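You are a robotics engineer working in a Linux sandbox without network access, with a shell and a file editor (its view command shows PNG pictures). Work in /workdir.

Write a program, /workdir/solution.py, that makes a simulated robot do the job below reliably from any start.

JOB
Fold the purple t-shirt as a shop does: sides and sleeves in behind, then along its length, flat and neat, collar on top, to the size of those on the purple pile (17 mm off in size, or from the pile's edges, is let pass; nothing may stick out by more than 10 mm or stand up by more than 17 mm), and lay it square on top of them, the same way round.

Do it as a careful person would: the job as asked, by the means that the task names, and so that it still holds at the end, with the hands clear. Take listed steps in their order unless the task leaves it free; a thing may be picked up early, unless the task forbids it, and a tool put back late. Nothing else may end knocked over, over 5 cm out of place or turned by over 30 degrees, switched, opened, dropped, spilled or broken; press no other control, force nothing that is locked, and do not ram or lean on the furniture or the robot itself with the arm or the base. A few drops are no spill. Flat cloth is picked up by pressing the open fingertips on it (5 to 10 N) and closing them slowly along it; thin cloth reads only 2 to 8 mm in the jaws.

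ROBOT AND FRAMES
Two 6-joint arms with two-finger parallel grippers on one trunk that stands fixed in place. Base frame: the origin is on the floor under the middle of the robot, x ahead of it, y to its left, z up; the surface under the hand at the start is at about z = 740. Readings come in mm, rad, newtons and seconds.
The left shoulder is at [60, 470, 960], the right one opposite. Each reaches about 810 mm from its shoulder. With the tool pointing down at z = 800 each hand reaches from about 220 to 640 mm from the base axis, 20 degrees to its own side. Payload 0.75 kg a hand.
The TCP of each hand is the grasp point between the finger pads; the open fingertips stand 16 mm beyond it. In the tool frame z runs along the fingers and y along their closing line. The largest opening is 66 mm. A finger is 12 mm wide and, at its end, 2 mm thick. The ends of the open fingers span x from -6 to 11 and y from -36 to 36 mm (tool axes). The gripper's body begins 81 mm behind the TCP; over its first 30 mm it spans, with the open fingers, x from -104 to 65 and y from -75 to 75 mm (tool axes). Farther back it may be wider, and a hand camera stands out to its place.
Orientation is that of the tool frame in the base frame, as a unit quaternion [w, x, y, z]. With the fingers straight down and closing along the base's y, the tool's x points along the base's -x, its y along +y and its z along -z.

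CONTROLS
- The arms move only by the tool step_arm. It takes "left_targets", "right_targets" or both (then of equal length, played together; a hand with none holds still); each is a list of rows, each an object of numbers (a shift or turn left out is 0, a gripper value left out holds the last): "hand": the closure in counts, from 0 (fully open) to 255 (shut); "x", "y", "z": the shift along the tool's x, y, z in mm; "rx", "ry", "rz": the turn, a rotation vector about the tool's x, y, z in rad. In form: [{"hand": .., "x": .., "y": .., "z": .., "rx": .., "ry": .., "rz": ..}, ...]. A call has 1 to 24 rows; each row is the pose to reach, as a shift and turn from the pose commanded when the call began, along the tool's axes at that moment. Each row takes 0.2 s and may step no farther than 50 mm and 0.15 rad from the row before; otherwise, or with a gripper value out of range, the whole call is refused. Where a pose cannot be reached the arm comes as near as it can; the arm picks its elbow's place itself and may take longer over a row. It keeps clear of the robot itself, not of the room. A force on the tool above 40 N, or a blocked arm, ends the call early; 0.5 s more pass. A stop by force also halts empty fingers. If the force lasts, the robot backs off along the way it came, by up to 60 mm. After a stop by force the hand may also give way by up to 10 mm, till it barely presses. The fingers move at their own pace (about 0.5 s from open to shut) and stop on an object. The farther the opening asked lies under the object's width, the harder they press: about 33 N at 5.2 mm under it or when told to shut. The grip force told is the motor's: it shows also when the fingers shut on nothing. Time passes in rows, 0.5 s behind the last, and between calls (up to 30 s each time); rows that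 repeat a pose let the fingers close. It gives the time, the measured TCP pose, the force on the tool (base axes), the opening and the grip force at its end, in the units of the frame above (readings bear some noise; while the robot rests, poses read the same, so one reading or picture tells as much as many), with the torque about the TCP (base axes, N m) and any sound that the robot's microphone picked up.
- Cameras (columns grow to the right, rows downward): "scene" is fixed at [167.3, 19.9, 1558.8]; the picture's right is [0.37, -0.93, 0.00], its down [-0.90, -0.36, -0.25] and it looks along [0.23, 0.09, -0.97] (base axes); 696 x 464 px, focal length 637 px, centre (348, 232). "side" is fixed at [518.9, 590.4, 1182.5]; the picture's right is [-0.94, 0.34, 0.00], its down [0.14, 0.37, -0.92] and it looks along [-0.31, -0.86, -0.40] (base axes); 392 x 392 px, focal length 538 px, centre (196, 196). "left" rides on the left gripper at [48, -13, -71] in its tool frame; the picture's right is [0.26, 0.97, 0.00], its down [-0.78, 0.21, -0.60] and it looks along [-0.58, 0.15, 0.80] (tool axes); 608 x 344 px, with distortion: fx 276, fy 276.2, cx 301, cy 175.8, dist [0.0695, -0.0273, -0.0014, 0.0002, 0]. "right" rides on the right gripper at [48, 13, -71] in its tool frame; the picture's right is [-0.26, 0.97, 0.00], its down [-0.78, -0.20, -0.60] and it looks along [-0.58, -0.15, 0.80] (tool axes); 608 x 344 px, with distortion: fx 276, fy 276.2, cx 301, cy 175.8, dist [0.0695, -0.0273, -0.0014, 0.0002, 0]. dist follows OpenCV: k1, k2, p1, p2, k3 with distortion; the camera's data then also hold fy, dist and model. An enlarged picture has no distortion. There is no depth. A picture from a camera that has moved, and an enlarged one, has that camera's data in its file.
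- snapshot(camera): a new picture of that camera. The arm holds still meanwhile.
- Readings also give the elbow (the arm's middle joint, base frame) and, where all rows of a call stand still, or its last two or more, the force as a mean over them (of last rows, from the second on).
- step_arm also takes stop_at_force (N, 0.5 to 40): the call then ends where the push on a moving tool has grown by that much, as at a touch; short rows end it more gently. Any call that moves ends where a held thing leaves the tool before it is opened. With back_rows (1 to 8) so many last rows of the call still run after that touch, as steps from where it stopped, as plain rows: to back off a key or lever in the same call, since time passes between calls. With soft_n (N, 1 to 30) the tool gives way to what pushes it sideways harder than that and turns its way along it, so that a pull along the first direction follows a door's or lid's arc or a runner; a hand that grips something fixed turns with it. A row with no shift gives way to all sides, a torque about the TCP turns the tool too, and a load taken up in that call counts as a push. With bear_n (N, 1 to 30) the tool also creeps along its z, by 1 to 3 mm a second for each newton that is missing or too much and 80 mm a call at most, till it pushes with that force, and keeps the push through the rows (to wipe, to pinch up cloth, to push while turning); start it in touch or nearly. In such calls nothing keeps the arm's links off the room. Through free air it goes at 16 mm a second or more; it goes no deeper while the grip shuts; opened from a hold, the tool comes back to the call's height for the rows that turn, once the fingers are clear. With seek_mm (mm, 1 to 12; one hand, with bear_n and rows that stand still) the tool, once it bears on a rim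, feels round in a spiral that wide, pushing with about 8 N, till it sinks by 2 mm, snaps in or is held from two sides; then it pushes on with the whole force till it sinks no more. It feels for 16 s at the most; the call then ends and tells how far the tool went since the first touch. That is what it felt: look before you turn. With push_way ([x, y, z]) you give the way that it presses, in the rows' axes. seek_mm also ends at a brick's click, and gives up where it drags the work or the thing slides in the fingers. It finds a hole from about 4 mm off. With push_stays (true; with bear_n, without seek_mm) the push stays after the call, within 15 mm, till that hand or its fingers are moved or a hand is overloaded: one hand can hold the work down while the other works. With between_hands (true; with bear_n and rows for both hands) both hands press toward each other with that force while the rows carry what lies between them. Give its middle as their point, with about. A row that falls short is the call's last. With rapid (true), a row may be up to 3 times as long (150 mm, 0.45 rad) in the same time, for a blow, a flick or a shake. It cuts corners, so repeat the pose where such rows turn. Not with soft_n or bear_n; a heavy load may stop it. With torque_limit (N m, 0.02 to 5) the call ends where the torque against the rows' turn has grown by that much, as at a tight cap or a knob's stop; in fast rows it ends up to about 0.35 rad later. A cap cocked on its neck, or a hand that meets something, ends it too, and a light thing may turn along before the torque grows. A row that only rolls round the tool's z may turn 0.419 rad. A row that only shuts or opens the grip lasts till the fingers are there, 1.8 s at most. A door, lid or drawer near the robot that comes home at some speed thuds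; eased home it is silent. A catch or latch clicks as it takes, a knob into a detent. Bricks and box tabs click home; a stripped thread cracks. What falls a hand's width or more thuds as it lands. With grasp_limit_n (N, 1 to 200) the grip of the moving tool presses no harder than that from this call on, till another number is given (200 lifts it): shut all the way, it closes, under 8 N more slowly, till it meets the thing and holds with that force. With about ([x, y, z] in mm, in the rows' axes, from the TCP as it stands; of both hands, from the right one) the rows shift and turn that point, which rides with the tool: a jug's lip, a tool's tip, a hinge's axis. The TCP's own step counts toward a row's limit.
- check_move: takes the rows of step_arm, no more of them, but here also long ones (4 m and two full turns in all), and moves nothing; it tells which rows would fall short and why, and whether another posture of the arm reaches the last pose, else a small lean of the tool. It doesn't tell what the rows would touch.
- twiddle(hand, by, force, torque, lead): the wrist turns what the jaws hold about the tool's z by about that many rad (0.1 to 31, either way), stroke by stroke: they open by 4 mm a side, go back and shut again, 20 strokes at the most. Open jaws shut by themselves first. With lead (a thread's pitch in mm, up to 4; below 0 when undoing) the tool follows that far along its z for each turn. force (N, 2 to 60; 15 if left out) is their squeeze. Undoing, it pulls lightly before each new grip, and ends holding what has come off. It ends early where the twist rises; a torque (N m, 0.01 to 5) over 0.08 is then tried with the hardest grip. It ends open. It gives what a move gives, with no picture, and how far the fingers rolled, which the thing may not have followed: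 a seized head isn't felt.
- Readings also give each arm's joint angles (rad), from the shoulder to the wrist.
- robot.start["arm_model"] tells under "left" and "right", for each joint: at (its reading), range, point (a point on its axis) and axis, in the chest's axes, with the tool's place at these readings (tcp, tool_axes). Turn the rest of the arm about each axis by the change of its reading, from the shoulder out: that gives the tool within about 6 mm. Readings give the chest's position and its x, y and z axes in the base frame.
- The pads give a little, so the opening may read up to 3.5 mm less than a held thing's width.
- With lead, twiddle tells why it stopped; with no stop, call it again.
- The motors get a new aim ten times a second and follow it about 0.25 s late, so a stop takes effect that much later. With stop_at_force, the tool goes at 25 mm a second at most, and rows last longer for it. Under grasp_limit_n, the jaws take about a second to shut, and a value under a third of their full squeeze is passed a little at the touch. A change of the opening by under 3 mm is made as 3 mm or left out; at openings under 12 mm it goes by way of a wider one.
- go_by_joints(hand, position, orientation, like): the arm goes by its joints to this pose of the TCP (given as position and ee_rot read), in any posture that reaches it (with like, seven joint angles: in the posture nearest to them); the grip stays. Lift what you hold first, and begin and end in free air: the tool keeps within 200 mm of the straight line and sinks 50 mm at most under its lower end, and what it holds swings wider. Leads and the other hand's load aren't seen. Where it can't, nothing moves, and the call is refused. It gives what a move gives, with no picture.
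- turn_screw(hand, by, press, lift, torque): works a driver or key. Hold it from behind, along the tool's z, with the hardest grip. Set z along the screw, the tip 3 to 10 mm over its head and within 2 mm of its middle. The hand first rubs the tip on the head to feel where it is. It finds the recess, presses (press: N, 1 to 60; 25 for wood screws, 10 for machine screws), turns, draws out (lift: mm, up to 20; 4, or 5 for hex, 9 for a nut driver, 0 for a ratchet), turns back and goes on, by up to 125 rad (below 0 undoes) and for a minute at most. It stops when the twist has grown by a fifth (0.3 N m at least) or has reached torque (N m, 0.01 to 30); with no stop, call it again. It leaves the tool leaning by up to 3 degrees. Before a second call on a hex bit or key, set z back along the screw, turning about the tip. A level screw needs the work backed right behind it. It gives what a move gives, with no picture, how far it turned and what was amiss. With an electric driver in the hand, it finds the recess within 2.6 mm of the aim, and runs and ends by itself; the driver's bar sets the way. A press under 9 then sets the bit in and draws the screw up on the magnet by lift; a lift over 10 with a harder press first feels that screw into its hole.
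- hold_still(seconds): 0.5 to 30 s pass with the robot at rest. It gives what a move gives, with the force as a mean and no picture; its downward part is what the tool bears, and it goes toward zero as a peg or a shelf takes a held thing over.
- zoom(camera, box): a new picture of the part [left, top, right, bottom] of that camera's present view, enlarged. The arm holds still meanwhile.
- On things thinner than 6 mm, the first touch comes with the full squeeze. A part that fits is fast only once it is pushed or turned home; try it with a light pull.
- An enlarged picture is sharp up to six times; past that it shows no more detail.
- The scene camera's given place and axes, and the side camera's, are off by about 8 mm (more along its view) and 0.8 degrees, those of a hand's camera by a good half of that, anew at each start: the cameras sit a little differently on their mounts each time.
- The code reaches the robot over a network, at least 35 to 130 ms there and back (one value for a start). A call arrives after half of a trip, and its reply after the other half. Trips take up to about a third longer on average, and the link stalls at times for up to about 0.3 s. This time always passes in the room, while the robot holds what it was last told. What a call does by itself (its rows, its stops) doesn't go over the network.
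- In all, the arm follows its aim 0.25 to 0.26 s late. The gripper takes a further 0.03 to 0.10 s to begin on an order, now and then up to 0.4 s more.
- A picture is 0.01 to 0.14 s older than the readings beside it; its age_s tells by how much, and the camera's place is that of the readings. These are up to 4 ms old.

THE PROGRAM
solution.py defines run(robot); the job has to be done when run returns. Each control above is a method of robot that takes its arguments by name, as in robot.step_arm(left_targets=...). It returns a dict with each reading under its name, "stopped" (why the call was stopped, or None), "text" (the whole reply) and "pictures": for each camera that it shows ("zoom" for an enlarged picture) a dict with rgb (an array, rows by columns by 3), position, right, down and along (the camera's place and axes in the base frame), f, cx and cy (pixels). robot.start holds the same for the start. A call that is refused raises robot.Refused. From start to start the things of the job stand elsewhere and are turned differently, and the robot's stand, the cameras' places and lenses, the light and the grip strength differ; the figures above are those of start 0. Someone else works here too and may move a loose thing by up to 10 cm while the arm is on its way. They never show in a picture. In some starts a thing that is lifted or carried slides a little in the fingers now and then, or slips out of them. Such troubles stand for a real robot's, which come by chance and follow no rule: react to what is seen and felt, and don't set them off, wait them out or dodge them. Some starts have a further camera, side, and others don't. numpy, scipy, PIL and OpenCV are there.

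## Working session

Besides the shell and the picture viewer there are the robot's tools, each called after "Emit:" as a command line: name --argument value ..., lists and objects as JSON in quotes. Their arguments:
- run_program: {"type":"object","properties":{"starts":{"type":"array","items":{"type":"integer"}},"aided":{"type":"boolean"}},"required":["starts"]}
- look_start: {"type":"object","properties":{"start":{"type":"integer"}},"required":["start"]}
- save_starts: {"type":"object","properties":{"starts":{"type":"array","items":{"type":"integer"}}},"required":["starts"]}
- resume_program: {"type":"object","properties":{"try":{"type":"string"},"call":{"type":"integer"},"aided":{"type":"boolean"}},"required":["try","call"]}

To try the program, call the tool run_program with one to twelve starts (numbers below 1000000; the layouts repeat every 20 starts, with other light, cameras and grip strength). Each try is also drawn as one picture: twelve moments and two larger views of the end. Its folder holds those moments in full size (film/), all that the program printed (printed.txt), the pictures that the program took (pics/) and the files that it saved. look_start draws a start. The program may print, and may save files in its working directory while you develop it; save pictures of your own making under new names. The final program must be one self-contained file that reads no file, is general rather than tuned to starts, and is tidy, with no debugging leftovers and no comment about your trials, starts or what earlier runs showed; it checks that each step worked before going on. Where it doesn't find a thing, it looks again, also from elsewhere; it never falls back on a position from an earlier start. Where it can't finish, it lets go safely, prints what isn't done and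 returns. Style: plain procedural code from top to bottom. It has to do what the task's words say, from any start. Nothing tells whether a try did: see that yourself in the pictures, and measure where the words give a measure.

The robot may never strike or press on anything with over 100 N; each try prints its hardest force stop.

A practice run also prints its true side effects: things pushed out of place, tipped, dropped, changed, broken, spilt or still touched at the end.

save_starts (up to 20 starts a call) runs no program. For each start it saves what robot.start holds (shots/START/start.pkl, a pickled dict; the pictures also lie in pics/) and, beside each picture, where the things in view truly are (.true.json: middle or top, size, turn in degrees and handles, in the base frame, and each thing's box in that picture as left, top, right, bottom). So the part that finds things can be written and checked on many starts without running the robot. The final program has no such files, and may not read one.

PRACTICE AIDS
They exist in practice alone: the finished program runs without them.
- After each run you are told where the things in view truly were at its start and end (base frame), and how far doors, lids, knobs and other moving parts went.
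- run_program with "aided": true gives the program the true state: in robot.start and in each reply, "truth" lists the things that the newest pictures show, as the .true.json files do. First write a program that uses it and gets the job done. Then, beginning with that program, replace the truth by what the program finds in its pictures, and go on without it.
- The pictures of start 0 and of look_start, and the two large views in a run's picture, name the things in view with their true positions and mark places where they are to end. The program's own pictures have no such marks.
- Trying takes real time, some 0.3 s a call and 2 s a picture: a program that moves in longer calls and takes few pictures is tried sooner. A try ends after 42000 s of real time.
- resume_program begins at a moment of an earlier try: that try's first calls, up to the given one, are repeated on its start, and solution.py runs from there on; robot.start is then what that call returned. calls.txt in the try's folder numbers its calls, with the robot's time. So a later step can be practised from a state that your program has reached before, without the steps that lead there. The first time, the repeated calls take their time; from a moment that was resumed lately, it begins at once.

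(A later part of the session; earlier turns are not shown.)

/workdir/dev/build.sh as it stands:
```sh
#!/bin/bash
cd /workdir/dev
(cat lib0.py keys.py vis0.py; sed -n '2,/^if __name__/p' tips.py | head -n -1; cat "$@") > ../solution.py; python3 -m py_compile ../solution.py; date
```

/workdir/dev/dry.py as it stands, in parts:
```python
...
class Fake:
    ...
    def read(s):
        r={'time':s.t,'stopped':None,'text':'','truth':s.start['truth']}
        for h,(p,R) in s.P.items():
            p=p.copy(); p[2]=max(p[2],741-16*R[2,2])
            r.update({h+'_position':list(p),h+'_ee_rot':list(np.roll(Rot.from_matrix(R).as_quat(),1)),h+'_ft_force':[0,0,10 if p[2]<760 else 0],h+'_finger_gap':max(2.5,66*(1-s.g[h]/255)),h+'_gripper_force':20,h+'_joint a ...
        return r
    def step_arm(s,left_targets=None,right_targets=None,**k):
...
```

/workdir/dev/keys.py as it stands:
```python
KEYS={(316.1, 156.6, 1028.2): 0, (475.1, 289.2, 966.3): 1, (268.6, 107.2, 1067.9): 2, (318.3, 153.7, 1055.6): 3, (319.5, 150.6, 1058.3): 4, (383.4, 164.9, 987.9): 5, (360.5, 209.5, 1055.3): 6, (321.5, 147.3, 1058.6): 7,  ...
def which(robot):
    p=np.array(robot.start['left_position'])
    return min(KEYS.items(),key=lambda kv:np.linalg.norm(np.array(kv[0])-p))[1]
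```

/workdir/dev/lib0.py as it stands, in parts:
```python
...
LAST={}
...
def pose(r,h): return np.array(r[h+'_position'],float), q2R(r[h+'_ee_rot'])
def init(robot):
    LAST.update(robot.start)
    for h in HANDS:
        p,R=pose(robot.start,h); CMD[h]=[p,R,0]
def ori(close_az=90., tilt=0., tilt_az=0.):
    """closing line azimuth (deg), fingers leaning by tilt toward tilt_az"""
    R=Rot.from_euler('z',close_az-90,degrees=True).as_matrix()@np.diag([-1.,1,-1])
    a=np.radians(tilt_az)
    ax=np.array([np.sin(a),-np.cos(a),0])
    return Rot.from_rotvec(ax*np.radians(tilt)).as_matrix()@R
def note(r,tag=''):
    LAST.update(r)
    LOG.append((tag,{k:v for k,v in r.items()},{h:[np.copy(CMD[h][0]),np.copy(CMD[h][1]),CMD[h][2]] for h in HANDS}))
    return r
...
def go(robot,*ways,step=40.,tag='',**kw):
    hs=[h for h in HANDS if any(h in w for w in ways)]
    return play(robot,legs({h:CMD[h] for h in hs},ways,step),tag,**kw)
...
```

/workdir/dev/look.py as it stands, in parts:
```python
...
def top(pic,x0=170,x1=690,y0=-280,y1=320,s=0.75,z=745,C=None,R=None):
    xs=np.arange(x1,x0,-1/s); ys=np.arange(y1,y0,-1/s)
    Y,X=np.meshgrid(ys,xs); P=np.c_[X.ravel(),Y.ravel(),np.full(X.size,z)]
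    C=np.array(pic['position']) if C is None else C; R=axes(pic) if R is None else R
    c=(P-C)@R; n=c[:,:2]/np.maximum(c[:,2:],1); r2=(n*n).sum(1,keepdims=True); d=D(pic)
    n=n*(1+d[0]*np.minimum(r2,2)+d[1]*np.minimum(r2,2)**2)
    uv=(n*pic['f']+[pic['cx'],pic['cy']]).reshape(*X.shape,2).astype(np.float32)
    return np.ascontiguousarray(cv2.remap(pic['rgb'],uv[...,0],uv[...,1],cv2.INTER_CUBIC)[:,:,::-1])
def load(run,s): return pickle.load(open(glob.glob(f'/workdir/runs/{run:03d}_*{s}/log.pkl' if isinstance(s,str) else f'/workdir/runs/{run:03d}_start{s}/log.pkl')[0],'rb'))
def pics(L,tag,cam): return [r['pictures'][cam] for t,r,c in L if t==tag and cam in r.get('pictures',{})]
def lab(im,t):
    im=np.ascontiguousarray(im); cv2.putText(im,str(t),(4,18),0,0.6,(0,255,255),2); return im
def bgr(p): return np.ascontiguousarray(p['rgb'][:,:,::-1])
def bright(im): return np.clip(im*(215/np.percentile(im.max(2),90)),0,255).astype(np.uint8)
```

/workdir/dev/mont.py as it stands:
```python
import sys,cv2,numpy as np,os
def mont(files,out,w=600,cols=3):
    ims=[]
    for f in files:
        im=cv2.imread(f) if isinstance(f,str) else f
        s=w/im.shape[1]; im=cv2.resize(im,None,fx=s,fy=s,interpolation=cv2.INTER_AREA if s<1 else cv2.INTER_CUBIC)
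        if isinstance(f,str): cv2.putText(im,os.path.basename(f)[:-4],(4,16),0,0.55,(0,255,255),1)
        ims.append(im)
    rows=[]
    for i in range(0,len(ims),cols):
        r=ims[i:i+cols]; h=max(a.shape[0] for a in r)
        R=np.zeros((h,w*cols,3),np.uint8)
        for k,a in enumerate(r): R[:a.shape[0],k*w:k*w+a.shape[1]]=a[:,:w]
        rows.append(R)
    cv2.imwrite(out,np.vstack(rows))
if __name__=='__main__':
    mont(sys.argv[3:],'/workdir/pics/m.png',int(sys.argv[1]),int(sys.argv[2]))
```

```bash
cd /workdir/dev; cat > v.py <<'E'
from look import *
ims=[]
for s in (0,1,6,7,16,3,9,10):
    L=load(8,s)
    for t in ('side-1','side1','end'):
        ims.append(lab(bright(top(pics(L,t,'scene')[0],y0=-230,y1=230,x1=720,x0=190)),f'{s} {t}'))
mont(ims,'../pics/m.png',300,6)
E
python3 v.py; for s in 0 1 6 7 16 3 9 10; do echo == $s; grep -E '^(closed|corner|no corner)' ../runs/008_start$s/out.txt | sed -E 's/err=.*F=/F=/; s/ stop=None//; s/ +/ /g; s/corner (.)[a-z]* \[[^]]*\]/\1/; s/closed t=[0-9.]* (.) p=.* gap/\1 gap/' | tr '\n' ';'; echo; grep -E '^(side|end|up )' ../runs/008_start$s/out.txt | grep own | sed -E "s/\.0//g; s/'//g; s/own_corners: //"; done
```

```text
== 0
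l off [-1.6 -7.8];r off [-6.5 -4.9];l gap=0.0 gf=2.5;r gap=2.4 gf=14.0;r off [ 8.2 -2.3];l off [ 0.1 -2.7];r gap=0.0 gf=25.5;l gap=0.0 gf=25.2;no corner;r off [11. -0.3];l gap=0.0 gf=25.6;r gap=0.0 gf=26.1;
side-1 {[[244, -111, 754], [271, 170, 742], [620, 218, 741], [571, 11, 760]], neck: [683, -41, 742], top_z: 761}
side1 {[[207, -165, 755], [276, 114, 742], [614, 123, 742], [540, -79, 760]], neck: [648, -142, 742], top_z: 760}
up {[[207, -165, 755], [276, 114, 742], [614, 123, 742], [540, -79, 760]], neck: [648, -142, 742], top_z: 760}
end {[[207, -165, 755], [276, 114, 742], [614, 123, 742], [540, -79, 760]], neck: [648, -142, 742], top_z: 760}
== 1
l off [3. 0.1];r off [-5.5 -7.6];l gap=2.1 gf=6.8;r gap=2.6 gf=12.1;r off [ 6.7 -5.1];l off [-4.7 5.9];r gap=2.3 gf=6.7;l gap=2.3 gf=14.0;l off [13.3 40.8];r off [ 9. -1.3];l gap=3.4 gf=25.0;r gap=3.6 gf=24.8;
side-1 {[[236, -130, 756], [248, 149, 742], [597, 220, 742], [571, -8, 757]], neck: [671, -37, 742], top_z: 762}
side1 {[[220, -68, 757], [238, 70, 752], [572, -15, 760], [553, 55, 753]], neck: [655, 32, 742], top_z: 762}
up {[[275, -90, 926], [278, 48, 910], [533, -47, 760], [517, 26, 751]], neck: [621, 2, 742], top_z: 926}
end {[[645, -87, 750], [632, 61, 745], [538, -48, 756], [518, 26, 750]], neck: [621, 2, 742], top_z: 777}
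== 6
l off [ 3.3 -4.8];r off [-4.8 -6.2];l gap=0.0 gf=1.7;r gap=2.4 gf=19.2;r off [7.3 1.9];l off [-4.5 4.9];r gap=0.0 gf=20.3;l gap=0.0 gf=20.5;l off [30.8 29. ];r off [ -3.5 -43. ];l gap=0.0 gf=19.6;r gap=0.0 gf=20.7;
side-1 {[[235, -128, 748], [249, 110, 742], [592, 179, 741], [568, -23, 757]], neck: [671, -76, 742], top_z: 766}
side1 {[[223, -145, 748], [253, 109, 742], [591, 160, 742], [551, -43, 757]], neck: [657, -98, 742], top_z: 765}
up {[[223, -145, 748], [253, 109, 742], [591, 160, 742], [551, -43, 757]], neck: [657, -98, 742], top_z: 765}
end {[[223, -145, 748], [253, 109, 742], [591, 160, 742], [551, -43, 757]], neck: [657, -98, 742], top_z: 765}
== 7
l off [3.6 5.5];r off [-10. -8.2];l gap=0.0 gf=2.0;r gap=1.8 gf=18.7;r off [ 2.7 -2.9];l off [-9.3 9.4];r gap=1.8 gf=16.1;l gap=1.8 gf=18.2;l off [32.9 -5.3];r off [ 2.4 -42.9];l gap=4.7 gf=6.8;r gap=3.1 gf=33.4;
side-1 {[[240, -86, 757], [247, 142, 742], [590, 221, 742], [525, -43, 763]], neck: [673, -33, 742], top_z: 780}
side1 {[[226, -20, 756], [279, 183, 746], [521, 54, 779], [508, 22, 758]], neck: [657, 33, 742], top_z: 784}
up {[[266, -36, 886], [301, 153, 882], [506, 29, 777], [493, -6, 759]], neck: [644, 5, 742], top_z: 896}
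end {[[636, -39, 770], [649, 151, 748], [558, 30, 767], [508, -2, 757]], neck: [647, 1, 742], top_z: 793}
== 16
l off [7.9 6.4];r off [-1.1 -6.3];l gap=0.0 gf=1.9;r gap=2.9 gf=8.3;r off [ 6.6 -1.2];l off [-4.8 11. ];r gap=0.0 gf=0.5;l gap=2.0 gf=13.8;l off [ 7.3 42.7];r off [ 16.7 -38.2];l gap=3.5 gf=7.1;r gap=3.8 gf=5.7;
side-1 {[[243, -149, 762], [271, 152, 742], [623, 201, 742], [582, -32, 764]], neck: [679, -60, 742], top_z: 783}
side1 {[[269, -112, 756], [246, 117, 752], [562, 6, 783], [583, 58, 751]], neck: [685, 46, 742], top_z: 783}
up {[[281, -133, 942], [277, 95, 949], [462, -51, 781], [489, 3, 750]], neck: [591, -18, 742], top_z: 953}
end {[[602, -126, 755], [601, 92, 755], [480, -54, 769], [489, 3, 747]], neck: [591, -18, 742], top_z: 774}
== 3
l off [ 3.9 10. ];r off [-6.4 -8.6];l gap=0.5 gf=0.0;r gap=1.8 gf=12.3;r off [ 6.6 -8.6];l off [-6.6 11.9];r gap=2.3 gf=5.8;l gap=1.8 gf=17.4;l off [12.4 41.6];r off [ 3.5 -8.6];l gap=4.6 gf=4.0;r gap=3.2 gf=22.7;
side-1 {[[241, -122, 755], [280, 181, 742], [624, 215, 741], [567, -8, 759]], neck: [681, -45, 742], top_z: 764}
side1 {[[223, -83, 756], [239, 75, 751], [565, -30, 760], [537, 58, 754]], neck: [656, 39, 742], top_z: 763}
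up {[[271, -91, 945], [271, 63, 934], [500, -67, 760], [477, 23, 754]], neck: [596, 0, 742], top_z: 945}
end {[[600, -99, 772], [600, 58, 758], [502, -69, 755], [477, 23, 753]], neck: [596, 0, 742], top_z: 779}
== 9
l off [ 1.8 -0.4];r off [-2.8 -2.4];l gap=2.4 gf=2.1;r gap=2.7 gf=5.6;r off [1.5 4.2];l off [-6.5 5.3];r gap=2.9 gf=3.7;l gap=2.6 gf=8.1;l off [11.4 41.5];r off [5.2 7.5];l gap=3.6 gf=4.0;r gap=4.4 gf=6.0;
side-1 {[[244, -142, 753], [273, 139, 742], [619, 189, 742], [544, -42, 770]], neck: [681, -71, 742], top_z: 778}
side1 {[[224, -68, 753], [236, 67, 756], [525, 59, 778], [518, 58, 761]], neck: [655, 39, 742], top_z: 778}
up {[[271, -103, 916], [287, 42, 918], [487, 25, 778], [480, 26, 760]], neck: [617, 4, 742], top_z: 923}
end {[[620, -99, 763], [619, 44, 746], [510, 19, 775], [482, 27, 760]], neck: [617, 4, 742], top_z: 789}
== 10
l off [2. 4.];r off [-6.6 -6. ];l gap=2.0 gf=7.1;r gap=2.4 gf=15.8;r off [ 3.8 -2. ];l off [-7.7 6.7];r gap=2.2 gf=12.4;l gap=2.2 gf=18.8;l off [11.9 41.5];r off [40.2 6.6];l gap=3.4 gf=14.2;r gap=3.1 gf=33.0;
side-1 {[[279, -200, 742], [233, 122, 742], [579, 213, 742], [575, -23, 759]], neck: [664, -40, 742], top_z: 777}
side1 {[[263, -112, 742], [240, 69, 755], [562, -17, 764], [565, 50, 755]], neck: [656, 33, 742], top_z: 769}
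up {[[314, -124, 905], [284, 37, 912], [536, -46, 763], [538, 25, 755]], neck: [630, 9, 742], top_z: 918}
end {[[641, -129, 750], [624, 22, 744], [537, -45, 762], [540, 24, 750]], neck: [630, 10, 742], top_z: 785}
```

View /workdir/pics/m.png

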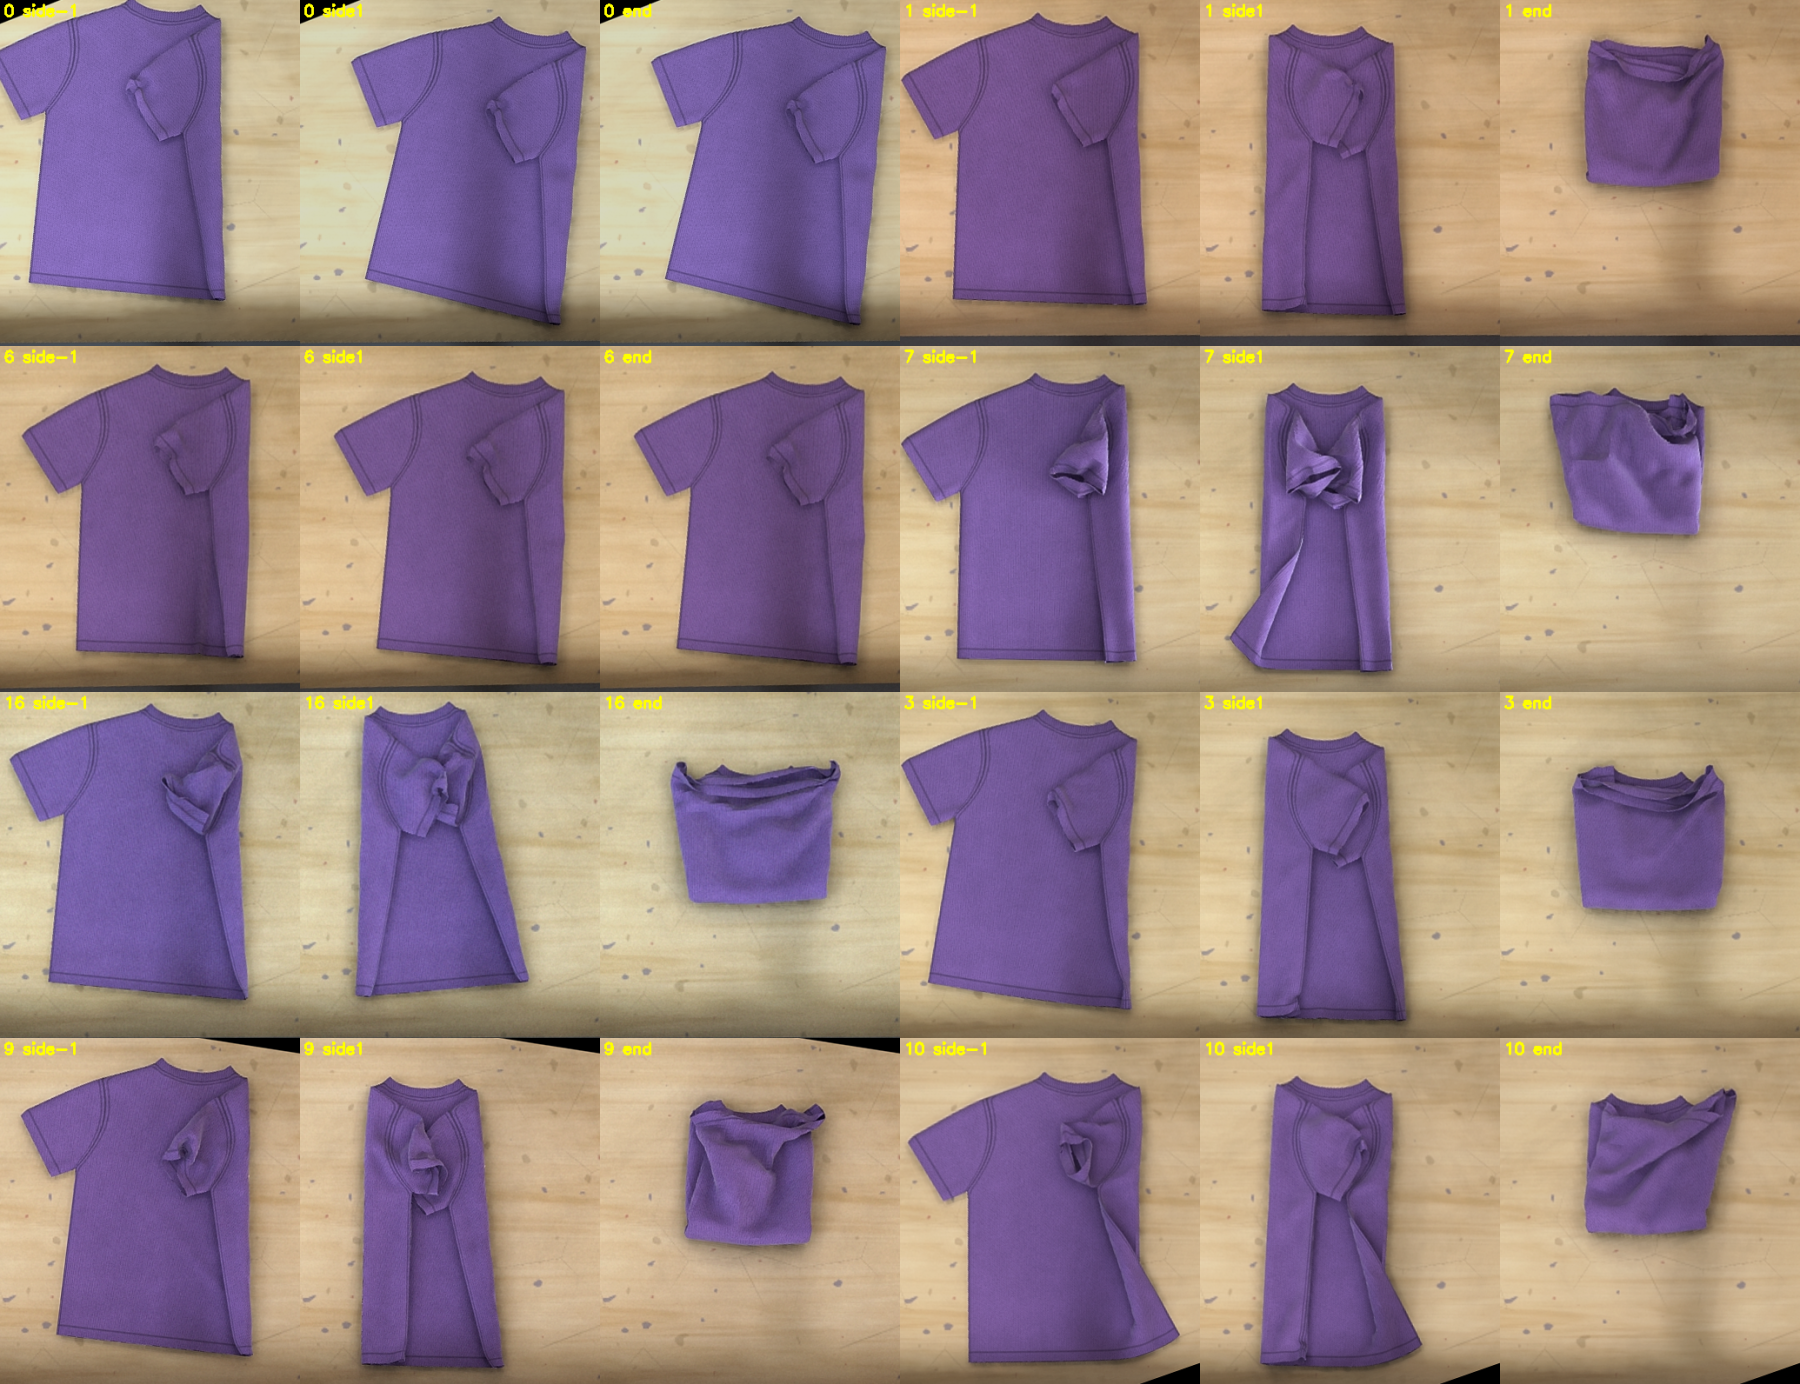

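```bash
cd /workdir/dev; cat > v.py <<'E'
from look import *
ims=[]
def crop(p): return bright(bgr(p)[20:230,150:460])
for s in (0,1,6,7,9,10):
    L=load(8,s)
    ims+=[lab(crop(pics(L,t,'left')[0]),f'{s} {t}') for t in ('hover','press','closed')]
    if s in (1,7,9,10): ims+=[lab(crop(pics(L,t,'right')[1]),f'{s} R {t}') for t in ('hover','press','closed')]
    else: ims+=[lab(crop(pics(L,t,'right')[0]),f'{s} Rs {t}') for t in ('hover','press','closed')]
mont(ims,'../pics/m.png',300,6)
E
python3 v.py; for s in 0 1 6 7 9 10; do echo == $s; grep -E '^(hover|press|closed).* l p' ../runs/008_start$s/out.txt | head -3 | cut -c1-150; done
```

```text
== 0
pressed        t=9.5 l p=[500.3 134.3 757.4] err=[ 0.4 -3.9  6. ] rot=[-0.6 -0.2  0. ] F=[-1.4, 0.6, 5.6] gap=66.0 gf=0.0 stop=None
hover          t=19.2 l p=[237.6 -92.6 773.3] err=[3.4 1.7 1.3] rot=[-0.1 -0.2  0.2] F=[-6.7, 22.9, 2.7] gap=28.6 gf=0.1 stop=None
press          t=20.4 l p=[236.  -95.4 756.4] err=[ 5.2  0.5 13. ] rot=[-0.1 -0.2  0.4] F=[-5.3, 18.7, 6.5] gap=28.6 gf=0.4 stop=None
== 1
pressed        t=9.2 l p=[502.3 137.7 758.5] err=[ 2.4 -0.5  7.1] rot=[ 0.2 -0.5 -0.2] F=[-9.8, 6.9, 8.5] gap=65.8 gf=0.1 stop=None
hover          t=18.6 l p=[245.6 -85.4 769.4] err=[ 3.8  1.9 -2.6] rot=[ 1.  -0.7 -0. ] F=[-6.6, 21.0, 3.6] gap=27.8 gf=0.0 stop=None
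press          t=19.8 l p=[247.1 -90.3 756.2] err=[ 9.2 -0.7 12.6] rot=[-0.1 -1.   0.1] F=[-6.1, 17.3, 14.9] gap=28.3 gf=1.1 stop=None
== 6
pressed        t=9.9 l p=[503.1 136.4 758.3] err=[ 3.2 -1.8  6.9] rot=[-0.2 -0.2  0.2] F=[-3.7, 1.6, 7.5] gap=66.0 gf=0.0 stop=None
hover          t=19.6 l p=[239.  -90.  772.9] err=[1.8 0.2 0.9] rot=[ 0.5 -0.5  0.2] F=[-4.7, 14.9, 3.6] gap=27.9 gf=0.1 stop=None
press          t=20.8 l p=[240.2 -93.3 759.2] err=[ 4.9 -2.7 15.6] rot=[-0.2 -0.8  0.3] F=[-4.3, 12.7, 13.6] gap=28.5 gf=1.1 stop=None
== 7
pressed        t=9.0 l p=[500.9 136.8 760.1] err=[ 1.  -1.4  8.7] rot=[-0.3  0.2 -0.1] F=[-12.2, 9.1, 9.7] gap=65.8 gf=0.0 stop=None
hover          t=18.6 l p=[250.1 -91.1 766.7] err=[ 0.7  0.8 -5.3] rot=[ 0.8 -0.1 -0.2] F=[6.2, -19.1, -1.5] gap=28.1 gf=0.0 stop=None
press          t=19.8 l p=[252.  -95.6 758.4] err=[ 3.3 -2.7 15.1] rot=[-0.7 -0.6 -0.1] F=[-1.7, 6.4, 14.1] gap=28.3 gf=1.7 stop=None
== 9
pressed        t=10.1 l p=[501.9 134.7 758.9] err=[ 2.  -3.5  7.5] rot=[-0.5 -0.6 -0.1] F=[-8.3, 6.4, 8.7] gap=66.0 gf=0.1 stop=None
hover          t=20.1 l p=[240.7 -83.1 774.4] err=[2.1 1.7 2.4] rot=[ 0.2 -0.5 -0.1] F=[-2.3, 7.9, 3.3] gap=28.4 gf=0.0 stop=None
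press          t=21.4 l p=[241.2 -85.1 756.7] err=[ 4.8  1.5 13. ] rot=[-0.2 -0.7 -0.1] F=[-4.3, 15.3, 12.5] gap=29.1 gf=1.2 stop=None
== 10
pressed        t=9.6 l p=[500.3 136.2 761.3] err=[ 0.4 -2.   9.9] rot=[-0.2  0.1 -0.2] F=[-13.6, 10.1, 10.1] gap=66.0 gf=0.0 stop=None
hover          t=19.7 l p=[246.2 -88.8 769.9] err=[ 1.3 -0.3 -2.1] rot=[ 0.6 -0.4  0. ] F=[4.9, -15.3, 1.1] gap=28.1 gf=0.0 stop=None
press          t=20.9 l p=[247.6 -92.8 760.2] err=[ 4.2 -4.5 16.7] rot=[-0.5 -0.7 -0.1] F=[-6.3, 18.3, 16.6] gap=28.6 gf=1.6 stop=None
```

View /workdir/pics/m.png

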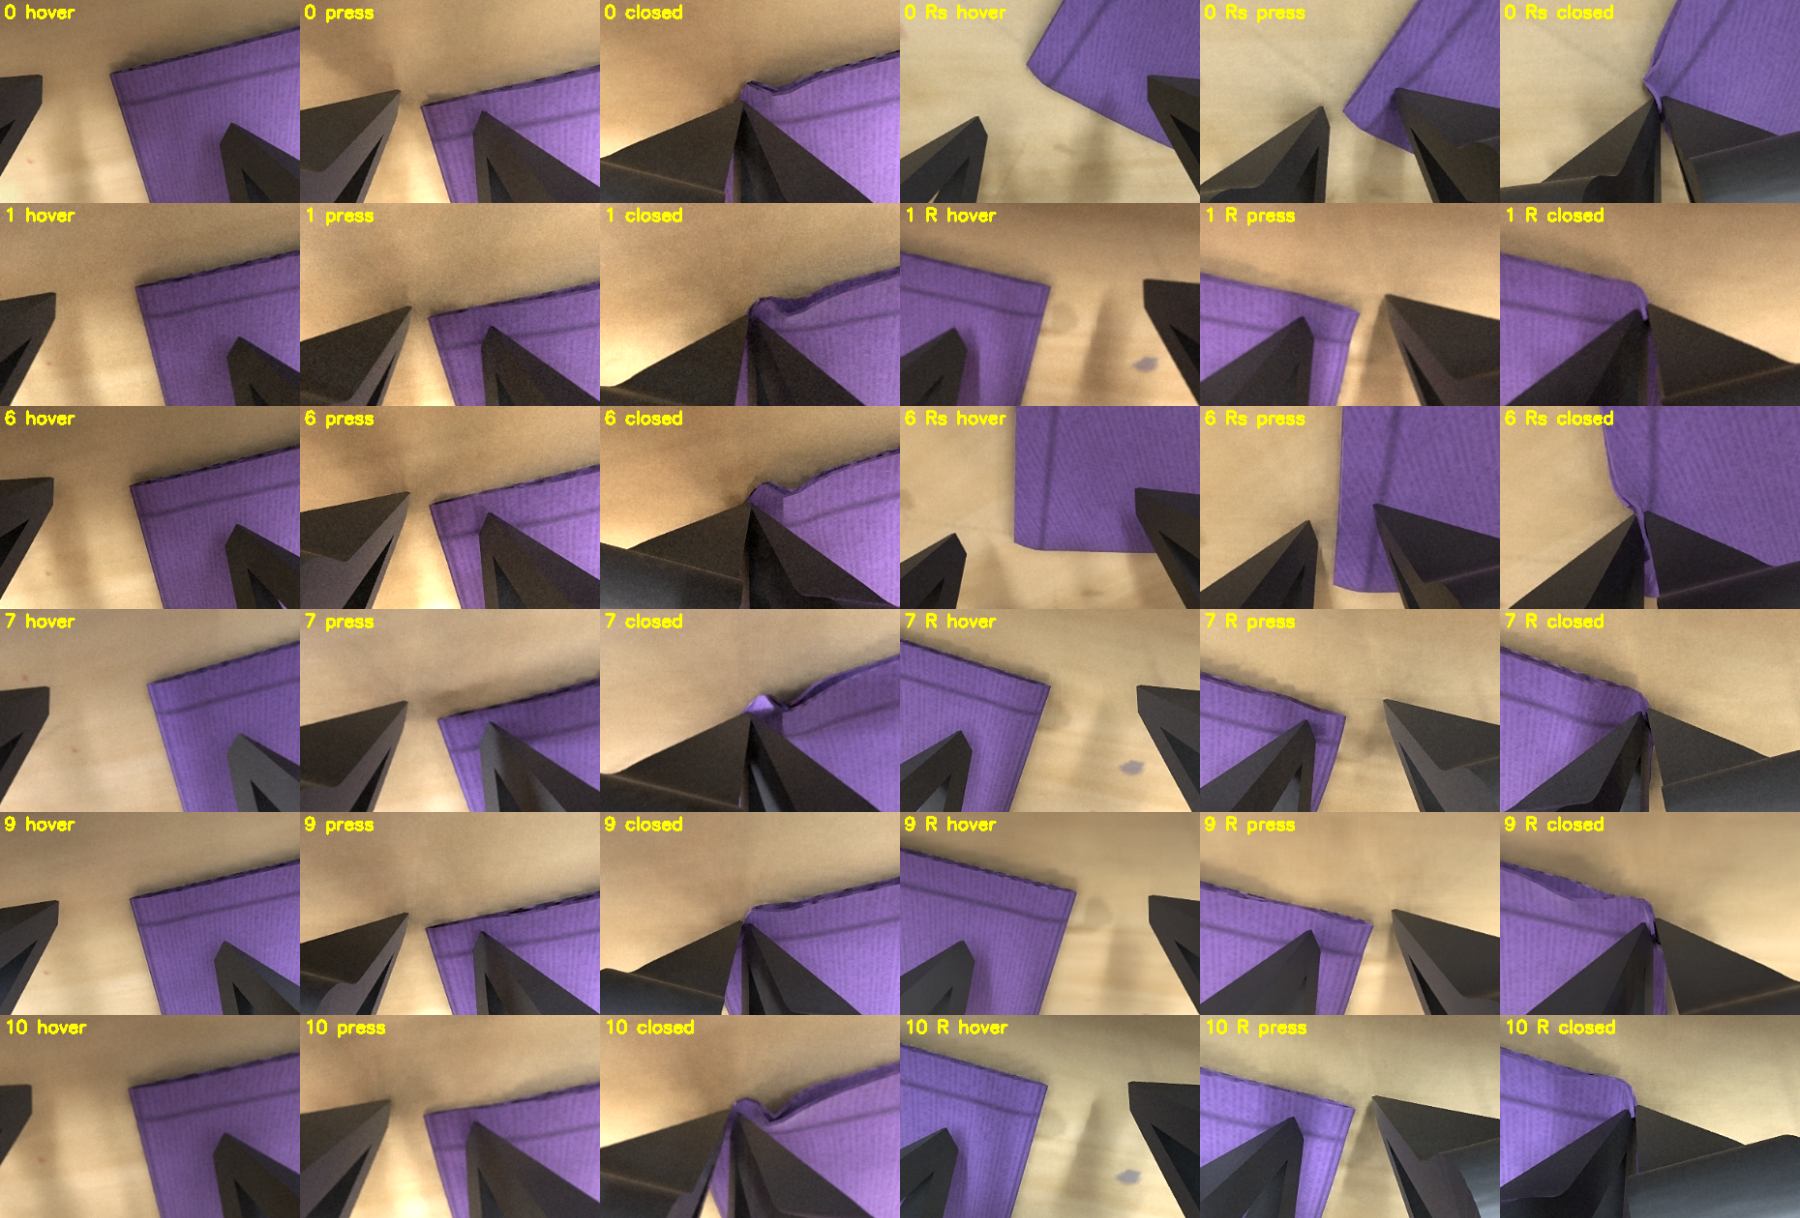

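```bash
cd /workdir/dev; cat > e7.py <<'E'
def run(robot):
    init(robot); h='left'
    go(robot,{'left':([350,300,950],ori()),'right':([300,-300,950],ori())})
    def rep(t):
        r=LAST; return f"{t}:{r[h+'_finger_gap']}/{r[h+'_gripper_force']}"
    def rows(seq,**k):
        t=LAST['time']; note(robot.step_arm(left_targets=[dict(hand=float(g),y=float(y)) for g,y in seq],**k)); return round(LAST['time']-t,1)
    c=counts
    pats={'ramp3':[(c(18.7),4),(c(9.3),8),(255,12),(255,12)],'ramp2':[(c(14),6),(255,12),(255,12)],'jump':[(255,4),(255,8),(255,12)],'only':[(255,0)],
      'r+only':[(c(21),4),(c(14),8),(255,8),(255,12)],'ramp5':[(c(24),2),(c(20),4),(c(16),6),(c(12),8),(255,12),(255,12)]}
    for name,seq in pats.items():
        o=[]
        for k in range(5):
            rows([(c(28+k),-12 if k or name!='ramp3' else 0)]*2); dt=rows(seq); a=rep(dt); rows([(255,0)]); o.append(a+'>'+str(LAST[h+'_gripper_force']))
        print(name,' '.join(o))
    for name in ('ramp3','jump'):
        o=[]
        for k in range(4):
            rows([(c(28+k),-12)]*2); dt=rows(pats[name],grasp_limit_n=30); a=rep(dt); rows([(255,0)]); o.append(a+'>'+str(LAST[h+'_gripper_force']))
        print('lim',name,' '.join(o))
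E
./build.sh lib1.py e7.py
```

```text
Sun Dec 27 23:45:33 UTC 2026
```

Emit:
run_program --starts '[0,6]' --aided true

```text
start 0: the program ran to its end; ended at 119 s after 115 calls; force stops 0; side effects: none; picture: runs/009_start0/film.png
truly, at the start (base frame, mm): purple t-shirt middle [431.0, 20.0, 742.0], its own corners (two of the hem, then the upper outer ends) [[200.0, -147.0, 742.0], [200.0, 186.0, 742.0], [546.0, 272.0, 743.0], [546.0, -232.0, 743.0]], the middle of its top edge [634.0, 20.0, 742.0], 100% lying open; folded purple t-shirt middle [380.0, 494.0, 771.0], turned -59.0 degrees; folded purple t-shirt middle [392.0, 489.0, 750.0], turned -62.0 degrees
truly, at the end (base frame, mm): purple t-shirt middle [431.0, 20.0, 742.0], its own corners (two of the hem, then the upper outer ends) [[200.0, -147.0, 742.0], [200.0, 186.0, 742.0], [546.0, 272.0, 743.0], [546.0, -232.0, 743.0]], the middle of its top edge [634.0, 20.0, 742.0], 100% lying open; folded purple t-shirt middle [380.0, 494.0, 771.0], turned -59.0 degrees; folded purple t-shirt middle [392.0, 489.0, 750.0], turned -62.0 degrees; confetti tube middle [570.0, -474.0, 845.0], turned -95.0 degrees
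ramp3 1.4:0.0/25.9>25.7 1.3:0.0/25.5>25.9 1.4:0.0/25.9>25.7 1.4:0.0/25.7>26.0 1.4:0.0/25.8>25.3
ramp2 1.2:0.0/24.1>24.5 1.2:0.0/24.6>24.0 1.1:0.0/25.0>24.6 1.2:0.0/24.9>24.5 1.2:0.0/23.3>24.1
jump 1.2:0.0/25.8>26.0 1.2:0.0/25.3>26.1 1.2:0.0/26.0>25.2 1.1:0.0/25.9>25.8 1.1:0.0/25.7>26.0
only 1.0:0.0/26.1>25.9 1.0:0.0/26.2>25.7 1.0:0.0/25.6>25.5 0.9:0.0/25.6>25.4 0.9:0.0/25.4>26.0
r+only 1.4:0.0/25.2>25.2 1.4:0.0/24.6>24.4 1.4:0.0/24.4>24.5 1.6:0.0/24.5>24.1 1.5:0.0/24.3>23.9
ramp5 1.7:0.0/25.1>25.4 1.8:0.0/24.8>24.6 1.8:0.0/25.4>25.9 1.8:0.0/25.2>25.9 1.8:0.0/25.0>24.7
lim ramp3 1.4:0.0/26.2>25.9 1.4:0.0/25.2>26.3 1.4:0.0/24.8>24.2 1.4:0.0/25.6>26.0
lim jump 1.1:0.0/25.7>25.6 1.2:0.0/25.8>25.5 1.2:0.0/26.3>25.8 1.2:0.0/26.1>25.7

start 6: the program ran to its end; ended at 122 s after 115 calls; force stops 0; side effects: none; picture: runs/009_start6/film.png
truly, at the start (base frame, mm): purple t-shirt middle [431.0, 20.0, 742.0], its own corners (two of the hem, then the upper outer ends) [[200.0, -147.0, 742.0], [200.0, 186.0, 742.0], [546.0, 272.0, 743.0], [546.0, -232.0, 743.0]], the middle of its top edge [634.0, 20.0, 742.0], 100% lying open; folded purple t-shirt middle [321.0, 401.0, 771.0], turned -94.0 degrees; folded purple t-shirt middle [331.0, 388.0, 750.0], turned -97.0 degrees; confetti tube middle [570.0, -474.0, 845.0], turned -95.0 degrees
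truly, at the end (base frame, mm): purple t-shirt middle [431.0, 20.0, 742.0], its own corners (two of the hem, then the upper outer ends) [[200.0, -147.0, 742.0], [200.0, 186.0, 742.0], [546.0, 272.0, 743.0], [546.0, -232.0, 743.0]], the middle of its top edge [634.0, 20.0, 742.0], 100% lying open; folded purple t-shirt middle [321.0, 401.0, 771.0], turned -94.0 degrees; folded purple t-shirt middle [331.0, 388.0, 750.0], turned -97.0 degrees; confetti tube middle [570.0, -474.0, 845.0], turned -95.0 degrees
ramp3 1.4:0.0/17.9>18.1 1.4:0.0/20.3>20.0 1.4:0.0/17.6>18.1 1.4:0.0/18.5>18.6 1.4:0.0/20.1>20.5
ramp2 1.2:0.0/18.3>18.0 1.2:0.0/20.8>20.5 1.2:0.0/19.8>19.9 1.2:0.0/20.4>20.4 1.2:0.0/21.0>20.2
jump 1.2:0.0/20.4>20.3 1.2:0.0/20.4>20.2 1.2:0.0/20.2>20.9 1.2:0.0/20.2>20.7 1.3:0.0/20.3>19.9
only 1.0:0.0/20.5>21.1 1.0:0.0/20.3>20.3 1.0:0.0/20.7>20.4 1.0:0.0/20.0>20.4 1.0:0.0/20.5>20.5
r+only 1.3:0.0/20.4>20.3 1.7:0.0/20.4>20.3 1.6:0.0/20.6>20.5 1.6:0.0/20.7>20.2 1.6:0.0/20.4>20.6
ramp5 1.9:0.0/19.2>19.6 1.8:0.0/20.6>20.1 1.8:0.0/20.1>20.9 1.8:0.0/20.4>20.5 1.8:0.0/19.4>19.2
lim ramp3 1.4:0.0/20.6>20.6 1.4:0.0/18.9>18.5 1.4:0.0/19.9>19.9 1.5:0.0/20.2>20.6
lim jump 1.3:0.0/20.3>20.4 1.2:0.0/19.9>20.4 1.2:0.0/20.3>19.8 1.2:0.0/20.2>20.0
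```

```bash
cd /workdir/dev; python3 - <<'E'
from look import load
for run,s in ((8,1),(8,9),(8,10),(8,0),(8,3),(7,17)):
    L=load(run,s); print('==',run,s)
    for h in ('left','right'):
        print(h[0],' '.join((f"{r[h+'_finger_gap']}/{r[h+'_gripper_force']:.0f}" if c[h][2]>250 else '|') for t,r,c in L if h+'_finger_gap' in r).replace('| | ','').replace('| | ',''))
L=load(8,9)
for t,r,c in L:
    if 'left_finger_gap' in r and 21<r['time']<31: print(r['time'],[ (k,v) for k,v in r.items() if k not in('text','truth','pictures') and not k.startswith(('left_','right_','chest'))], r['text'][-300:])
E
```

```text
== 8 1
l | 2.1/7 0.0/0 0.0/0 0.0/0 2.3/14 2.3/14 2.1/14 2.1/13 3.4/25 3.4/25 3.1/25 3.1/25 | |
r | 2.6/12 2.3/12 2.3/12 2.1/11 2.3/7 2.3/6 2.3/6 2.3/6 3.6/25 3.4/25 3.4/25 3.4/25 | |
== 8 9
l | 2.4/2 0.0/16 0.0/17 0.0/17 2.6/8 2.4/8 2.4/8 2.4/8 3.6/4 3.6/4 3.6/3 3.6/3 | |
r | 2.7/6 2.6/5 2.4/5 2.4/4 2.9/4 2.7/4 2.7/3 2.7/3 4.4/6 3.2/4 3.2/4 3.2/4 | |
== 8 10
l | 2.0/7 0.0/0 0.0/0 0.0/0 2.2/19 2.2/18 2.2/18 2.0/18 3.4/14 3.4/14 3.4/14 3.2/14 | |
r | 2.4/16 2.2/15 2.2/15 2.2/16 2.2/12 2.0/12 2.0/12 2.0/12 3.1/33 3.1/33 3.1/33 3.1/33 | |
== 8 0
l 0.0/2 0.0/0 0.0/0 0.0/0 | 0.0/25 0.0/26 0.0/26 0.0/26 | 0.0/26 0.0/26 0.0/26 0.0/26 | |
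r 2.4/14 2.4/14 2.4/14 2.4/14 | 0.0/26 0.0/26 0.0/26 0.0/26 | 0.0/26 0.0/26 0.0/26 0.0/26 | |
== 8 3
l | 0.5/0 0.0/18 0.0/18 0.0/18 0.0/18 1.8/17 1.8/17 1.8/18 1.8/17 4.6/4 4.1/3 4.1/3 4.1/3 | |
r | 1.8/12 1.8/12 1.8/13 1.6/12 1.6/13 2.3/6 2.3/6 2.3/6 2.3/5 3.2/23 2.8/23 2.8/23 2.8/23 | |
== 7 17
l | 3.0/4 1.5/32 1.5/33 |
r | 2.0/6 2.0/6 | |
21.4 [('stopped', None), ('time', 21.4), ("left joints allow a turn about the tool's z of", [0.175, 0.0]), ("right joints allow a turn about the tool's z of", [2.094, -3.84])] 85, -0.007, 1.187, 0.862]
right_elbow: [296.2, -304.2, 1060.9]
left joints allow a turn about the tool's z of: [0.175, 0.0]
right joints allow a turn about the tool's z of: [2.094, -3.84]
chest position: [-0.3, 0.1, 959.9]
chest axes: [[1.0, 0.0, 0.0004], [0.0, 1.0, -0.0001], [-0.0004, 0.0001, 1.0]]
23.0 [('stopped', None), ('time', 23.0), ("left joints allow a turn about the tool's z of", [0.349, -1.222]), ("right joints allow a turn about the tool's z of", [2.094, -3.84])]  0.801, -0.005, 1.234, 0.871]
right_elbow: [297.9, -299.8, 1048.9]
left joints allow a turn about the tool's z of: [0.349, -1.222]
right joints allow a turn about the tool's z of: [2.094, -3.84]
chest position: [-0.2, 0.0, 959.9]
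chest axes: [[1.0, 0.0, 0.0003], [0.0, 1.0, 0.0], [-0.0003, 0.0, 1.0]]
25.2 [('stopped', 'stopped in row 4 (left hand): the held thing left the tool; the commanded pose is now the measured one'), ('time', 25.2), ("left joints allow a turn about the tool's z of", [3.84, -2.094]), ("right joints allow a turn about the tool's z of", [2.094, -3.84]), ('stopped in row 4 (left hand)', 'the held thing left the tool; the commanded pose is now the measured one')] out the tool's z of: [3.84, -2.094]
right joints allow a turn about the tool's z of: [2.094, -3.84]
chest position: [0.1, 0.0, 959.9]
chest axes: [[1.0, 0.0, 0.0], [0.0, 1.0, 0.0], [0.0, 0.0, 1.0]]
stopped in row 4 (left hand): the held thing left the tool; the commanded pose is now the measured one
29.1 [('stopped', None), ('time', 29.1), ("left joints allow a turn about the tool's z of", [4.014, -1.92]), ("right joints allow a turn about the tool's z of", [2.443, -3.665])] 19, 0.0, 1.162, -0.028, 1.089, 0.593]
right_elbow: [263.1, -336.9, 1147.1]
left joints allow a turn about the tool's z of: [4.014, -1.92]
right joints allow a turn about the tool's z of: [2.443, -3.665]
chest position: [0.1, 0.0, 959.9]
chest axes: [[1.0, 0.0, 0.0], [0.0, 1.0, 0.0], [0.0, 0.0, 1.0]]
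```

```bash
cd /workdir/dev; cat > v.py <<'E'
from look import *
from lib0 import pose
from scipy.optimize import least_squares
import re
np.set_printoptions(precision=1,suppress=True)
for s in (0,1,6,7,16,3,9,10):
    L=load(8,s); last=None; prev=None; k=0
    o=open(f'../runs/008_start{s}/out.txt').read()
    st={}
    for t,r,c in L:
        if 'left_position' in r: last=r
        if t in('press','closed') and 'pictures' in r:
            h=list(r['pictures'])[0]; p,R=pose(last,h)
            if t=='press': st[h]=(p,last[h+'_ft_force'][2],r['truth'])
            elif p[0]<262 and k<2:
                k+=1; i=0 if h=='left' else 1
                f=lambda tr:np.array([x for x in tr if x['name']=='purple t-shirt'][0]['own_corners'])
                print(s,h,'move',p-st[h][0],'F',st[h][1],last[h+'_ft_force'][2],'gap',last[h+'_finger_gap'],'corner',f(st[h][2])[i]-np.r_[st[h][0][:2],0],'moved',f(r['truth'])[i]-f(st[h][2])[i],'other',f(r['truth'])[1-i]-f(st[h][2])[1-i])
E
python3 v.py
```

```text
0 left move [1.3 5.4 0.2] F 7.5 5.2 gap 0.0 corner [ -2.    4.5 741. ] moved [4. 4. 0.] other [ -6. -15.   0.]
0 left move [10.3  3.  -3.7] F 5.5 2.6 gap 0.0 corner [ -13.3 -213.5  755. ] moved [0. 0. 0.] other [0. 0. 0.]
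1 left move [3.4 4.  0.4] F 14.9 10.5 gap 2.1 corner [ -9.1  -5.7 742. ] moved [10. 10.  0.] other [ -7. -13.   0.]
6 left move [2.7 4.3 0.4] F 13.6 8.2 gap 0.0 corner [ -6.2   0.3 741. ] moved [8. 6. 0.] other [-11. -17.   0.]
6 right move [13.1  0.1 -1.3] F 3.7 0.3 gap 0.0 corner [ 26.3 248.4 742. ] moved [0. 0. 0.] other [0. 0. 0.]
7 left move [2.8 2.1 0.4] F 14.1 9.7 gap 0.0 corner [ -7.   -7.4 741. ] moved [4. 1. 0.] other [-14. -22.   0.]
7 right move [ 3.4 -5.7  0.4] F 16.3 10.6 gap 1.8 corner [ -5.6   0.6 742. ] moved [ 7. -4.  0.] other [-5.  7. -1.]
16 left move [ 2.7  3.6 -0.2] F 14.4 9.1 gap 0.0 corner [-10.3 -10.4 742. ] moved [ 0.  2. -1.] other [ -9. -16.   0.]
16 right move [ 1.1 -6.6 -0.5] F 9.1 6.3 gap 0.0 corner [ -8.5   2.5 743. ] moved [ 4. -4. -1.] other [-5. 13. -1.]
3 left move [5.9 4.2 0.5] F 15.8 11.3 gap 0.5 corner [ -3.6 -10.3 741. ] moved [ 2. -6.  0.] other [ -5. -12.   0.]
9 left move [3.6 3.8 0.7] F 12.5 8.3 gap 2.4 corner [ -6.2  -3.9 741. ] moved [9. 6. 0.] other [ -7. -11.   0.]
10 left move [4.7 2.7 0.9] F 16.6 11.9 gap 2.0 corner [ -5.6  -4.2 741. ] moved [8. 4. 0.] other [-11. -20.   0.]
10 right move [ 2.1 -2.6  0.1] F 16.2 11.6 gap 2.2 corner [ -9.    5.9 743. ] moved [ 7. -8. -1.] other [-5. 12.  0.]
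```

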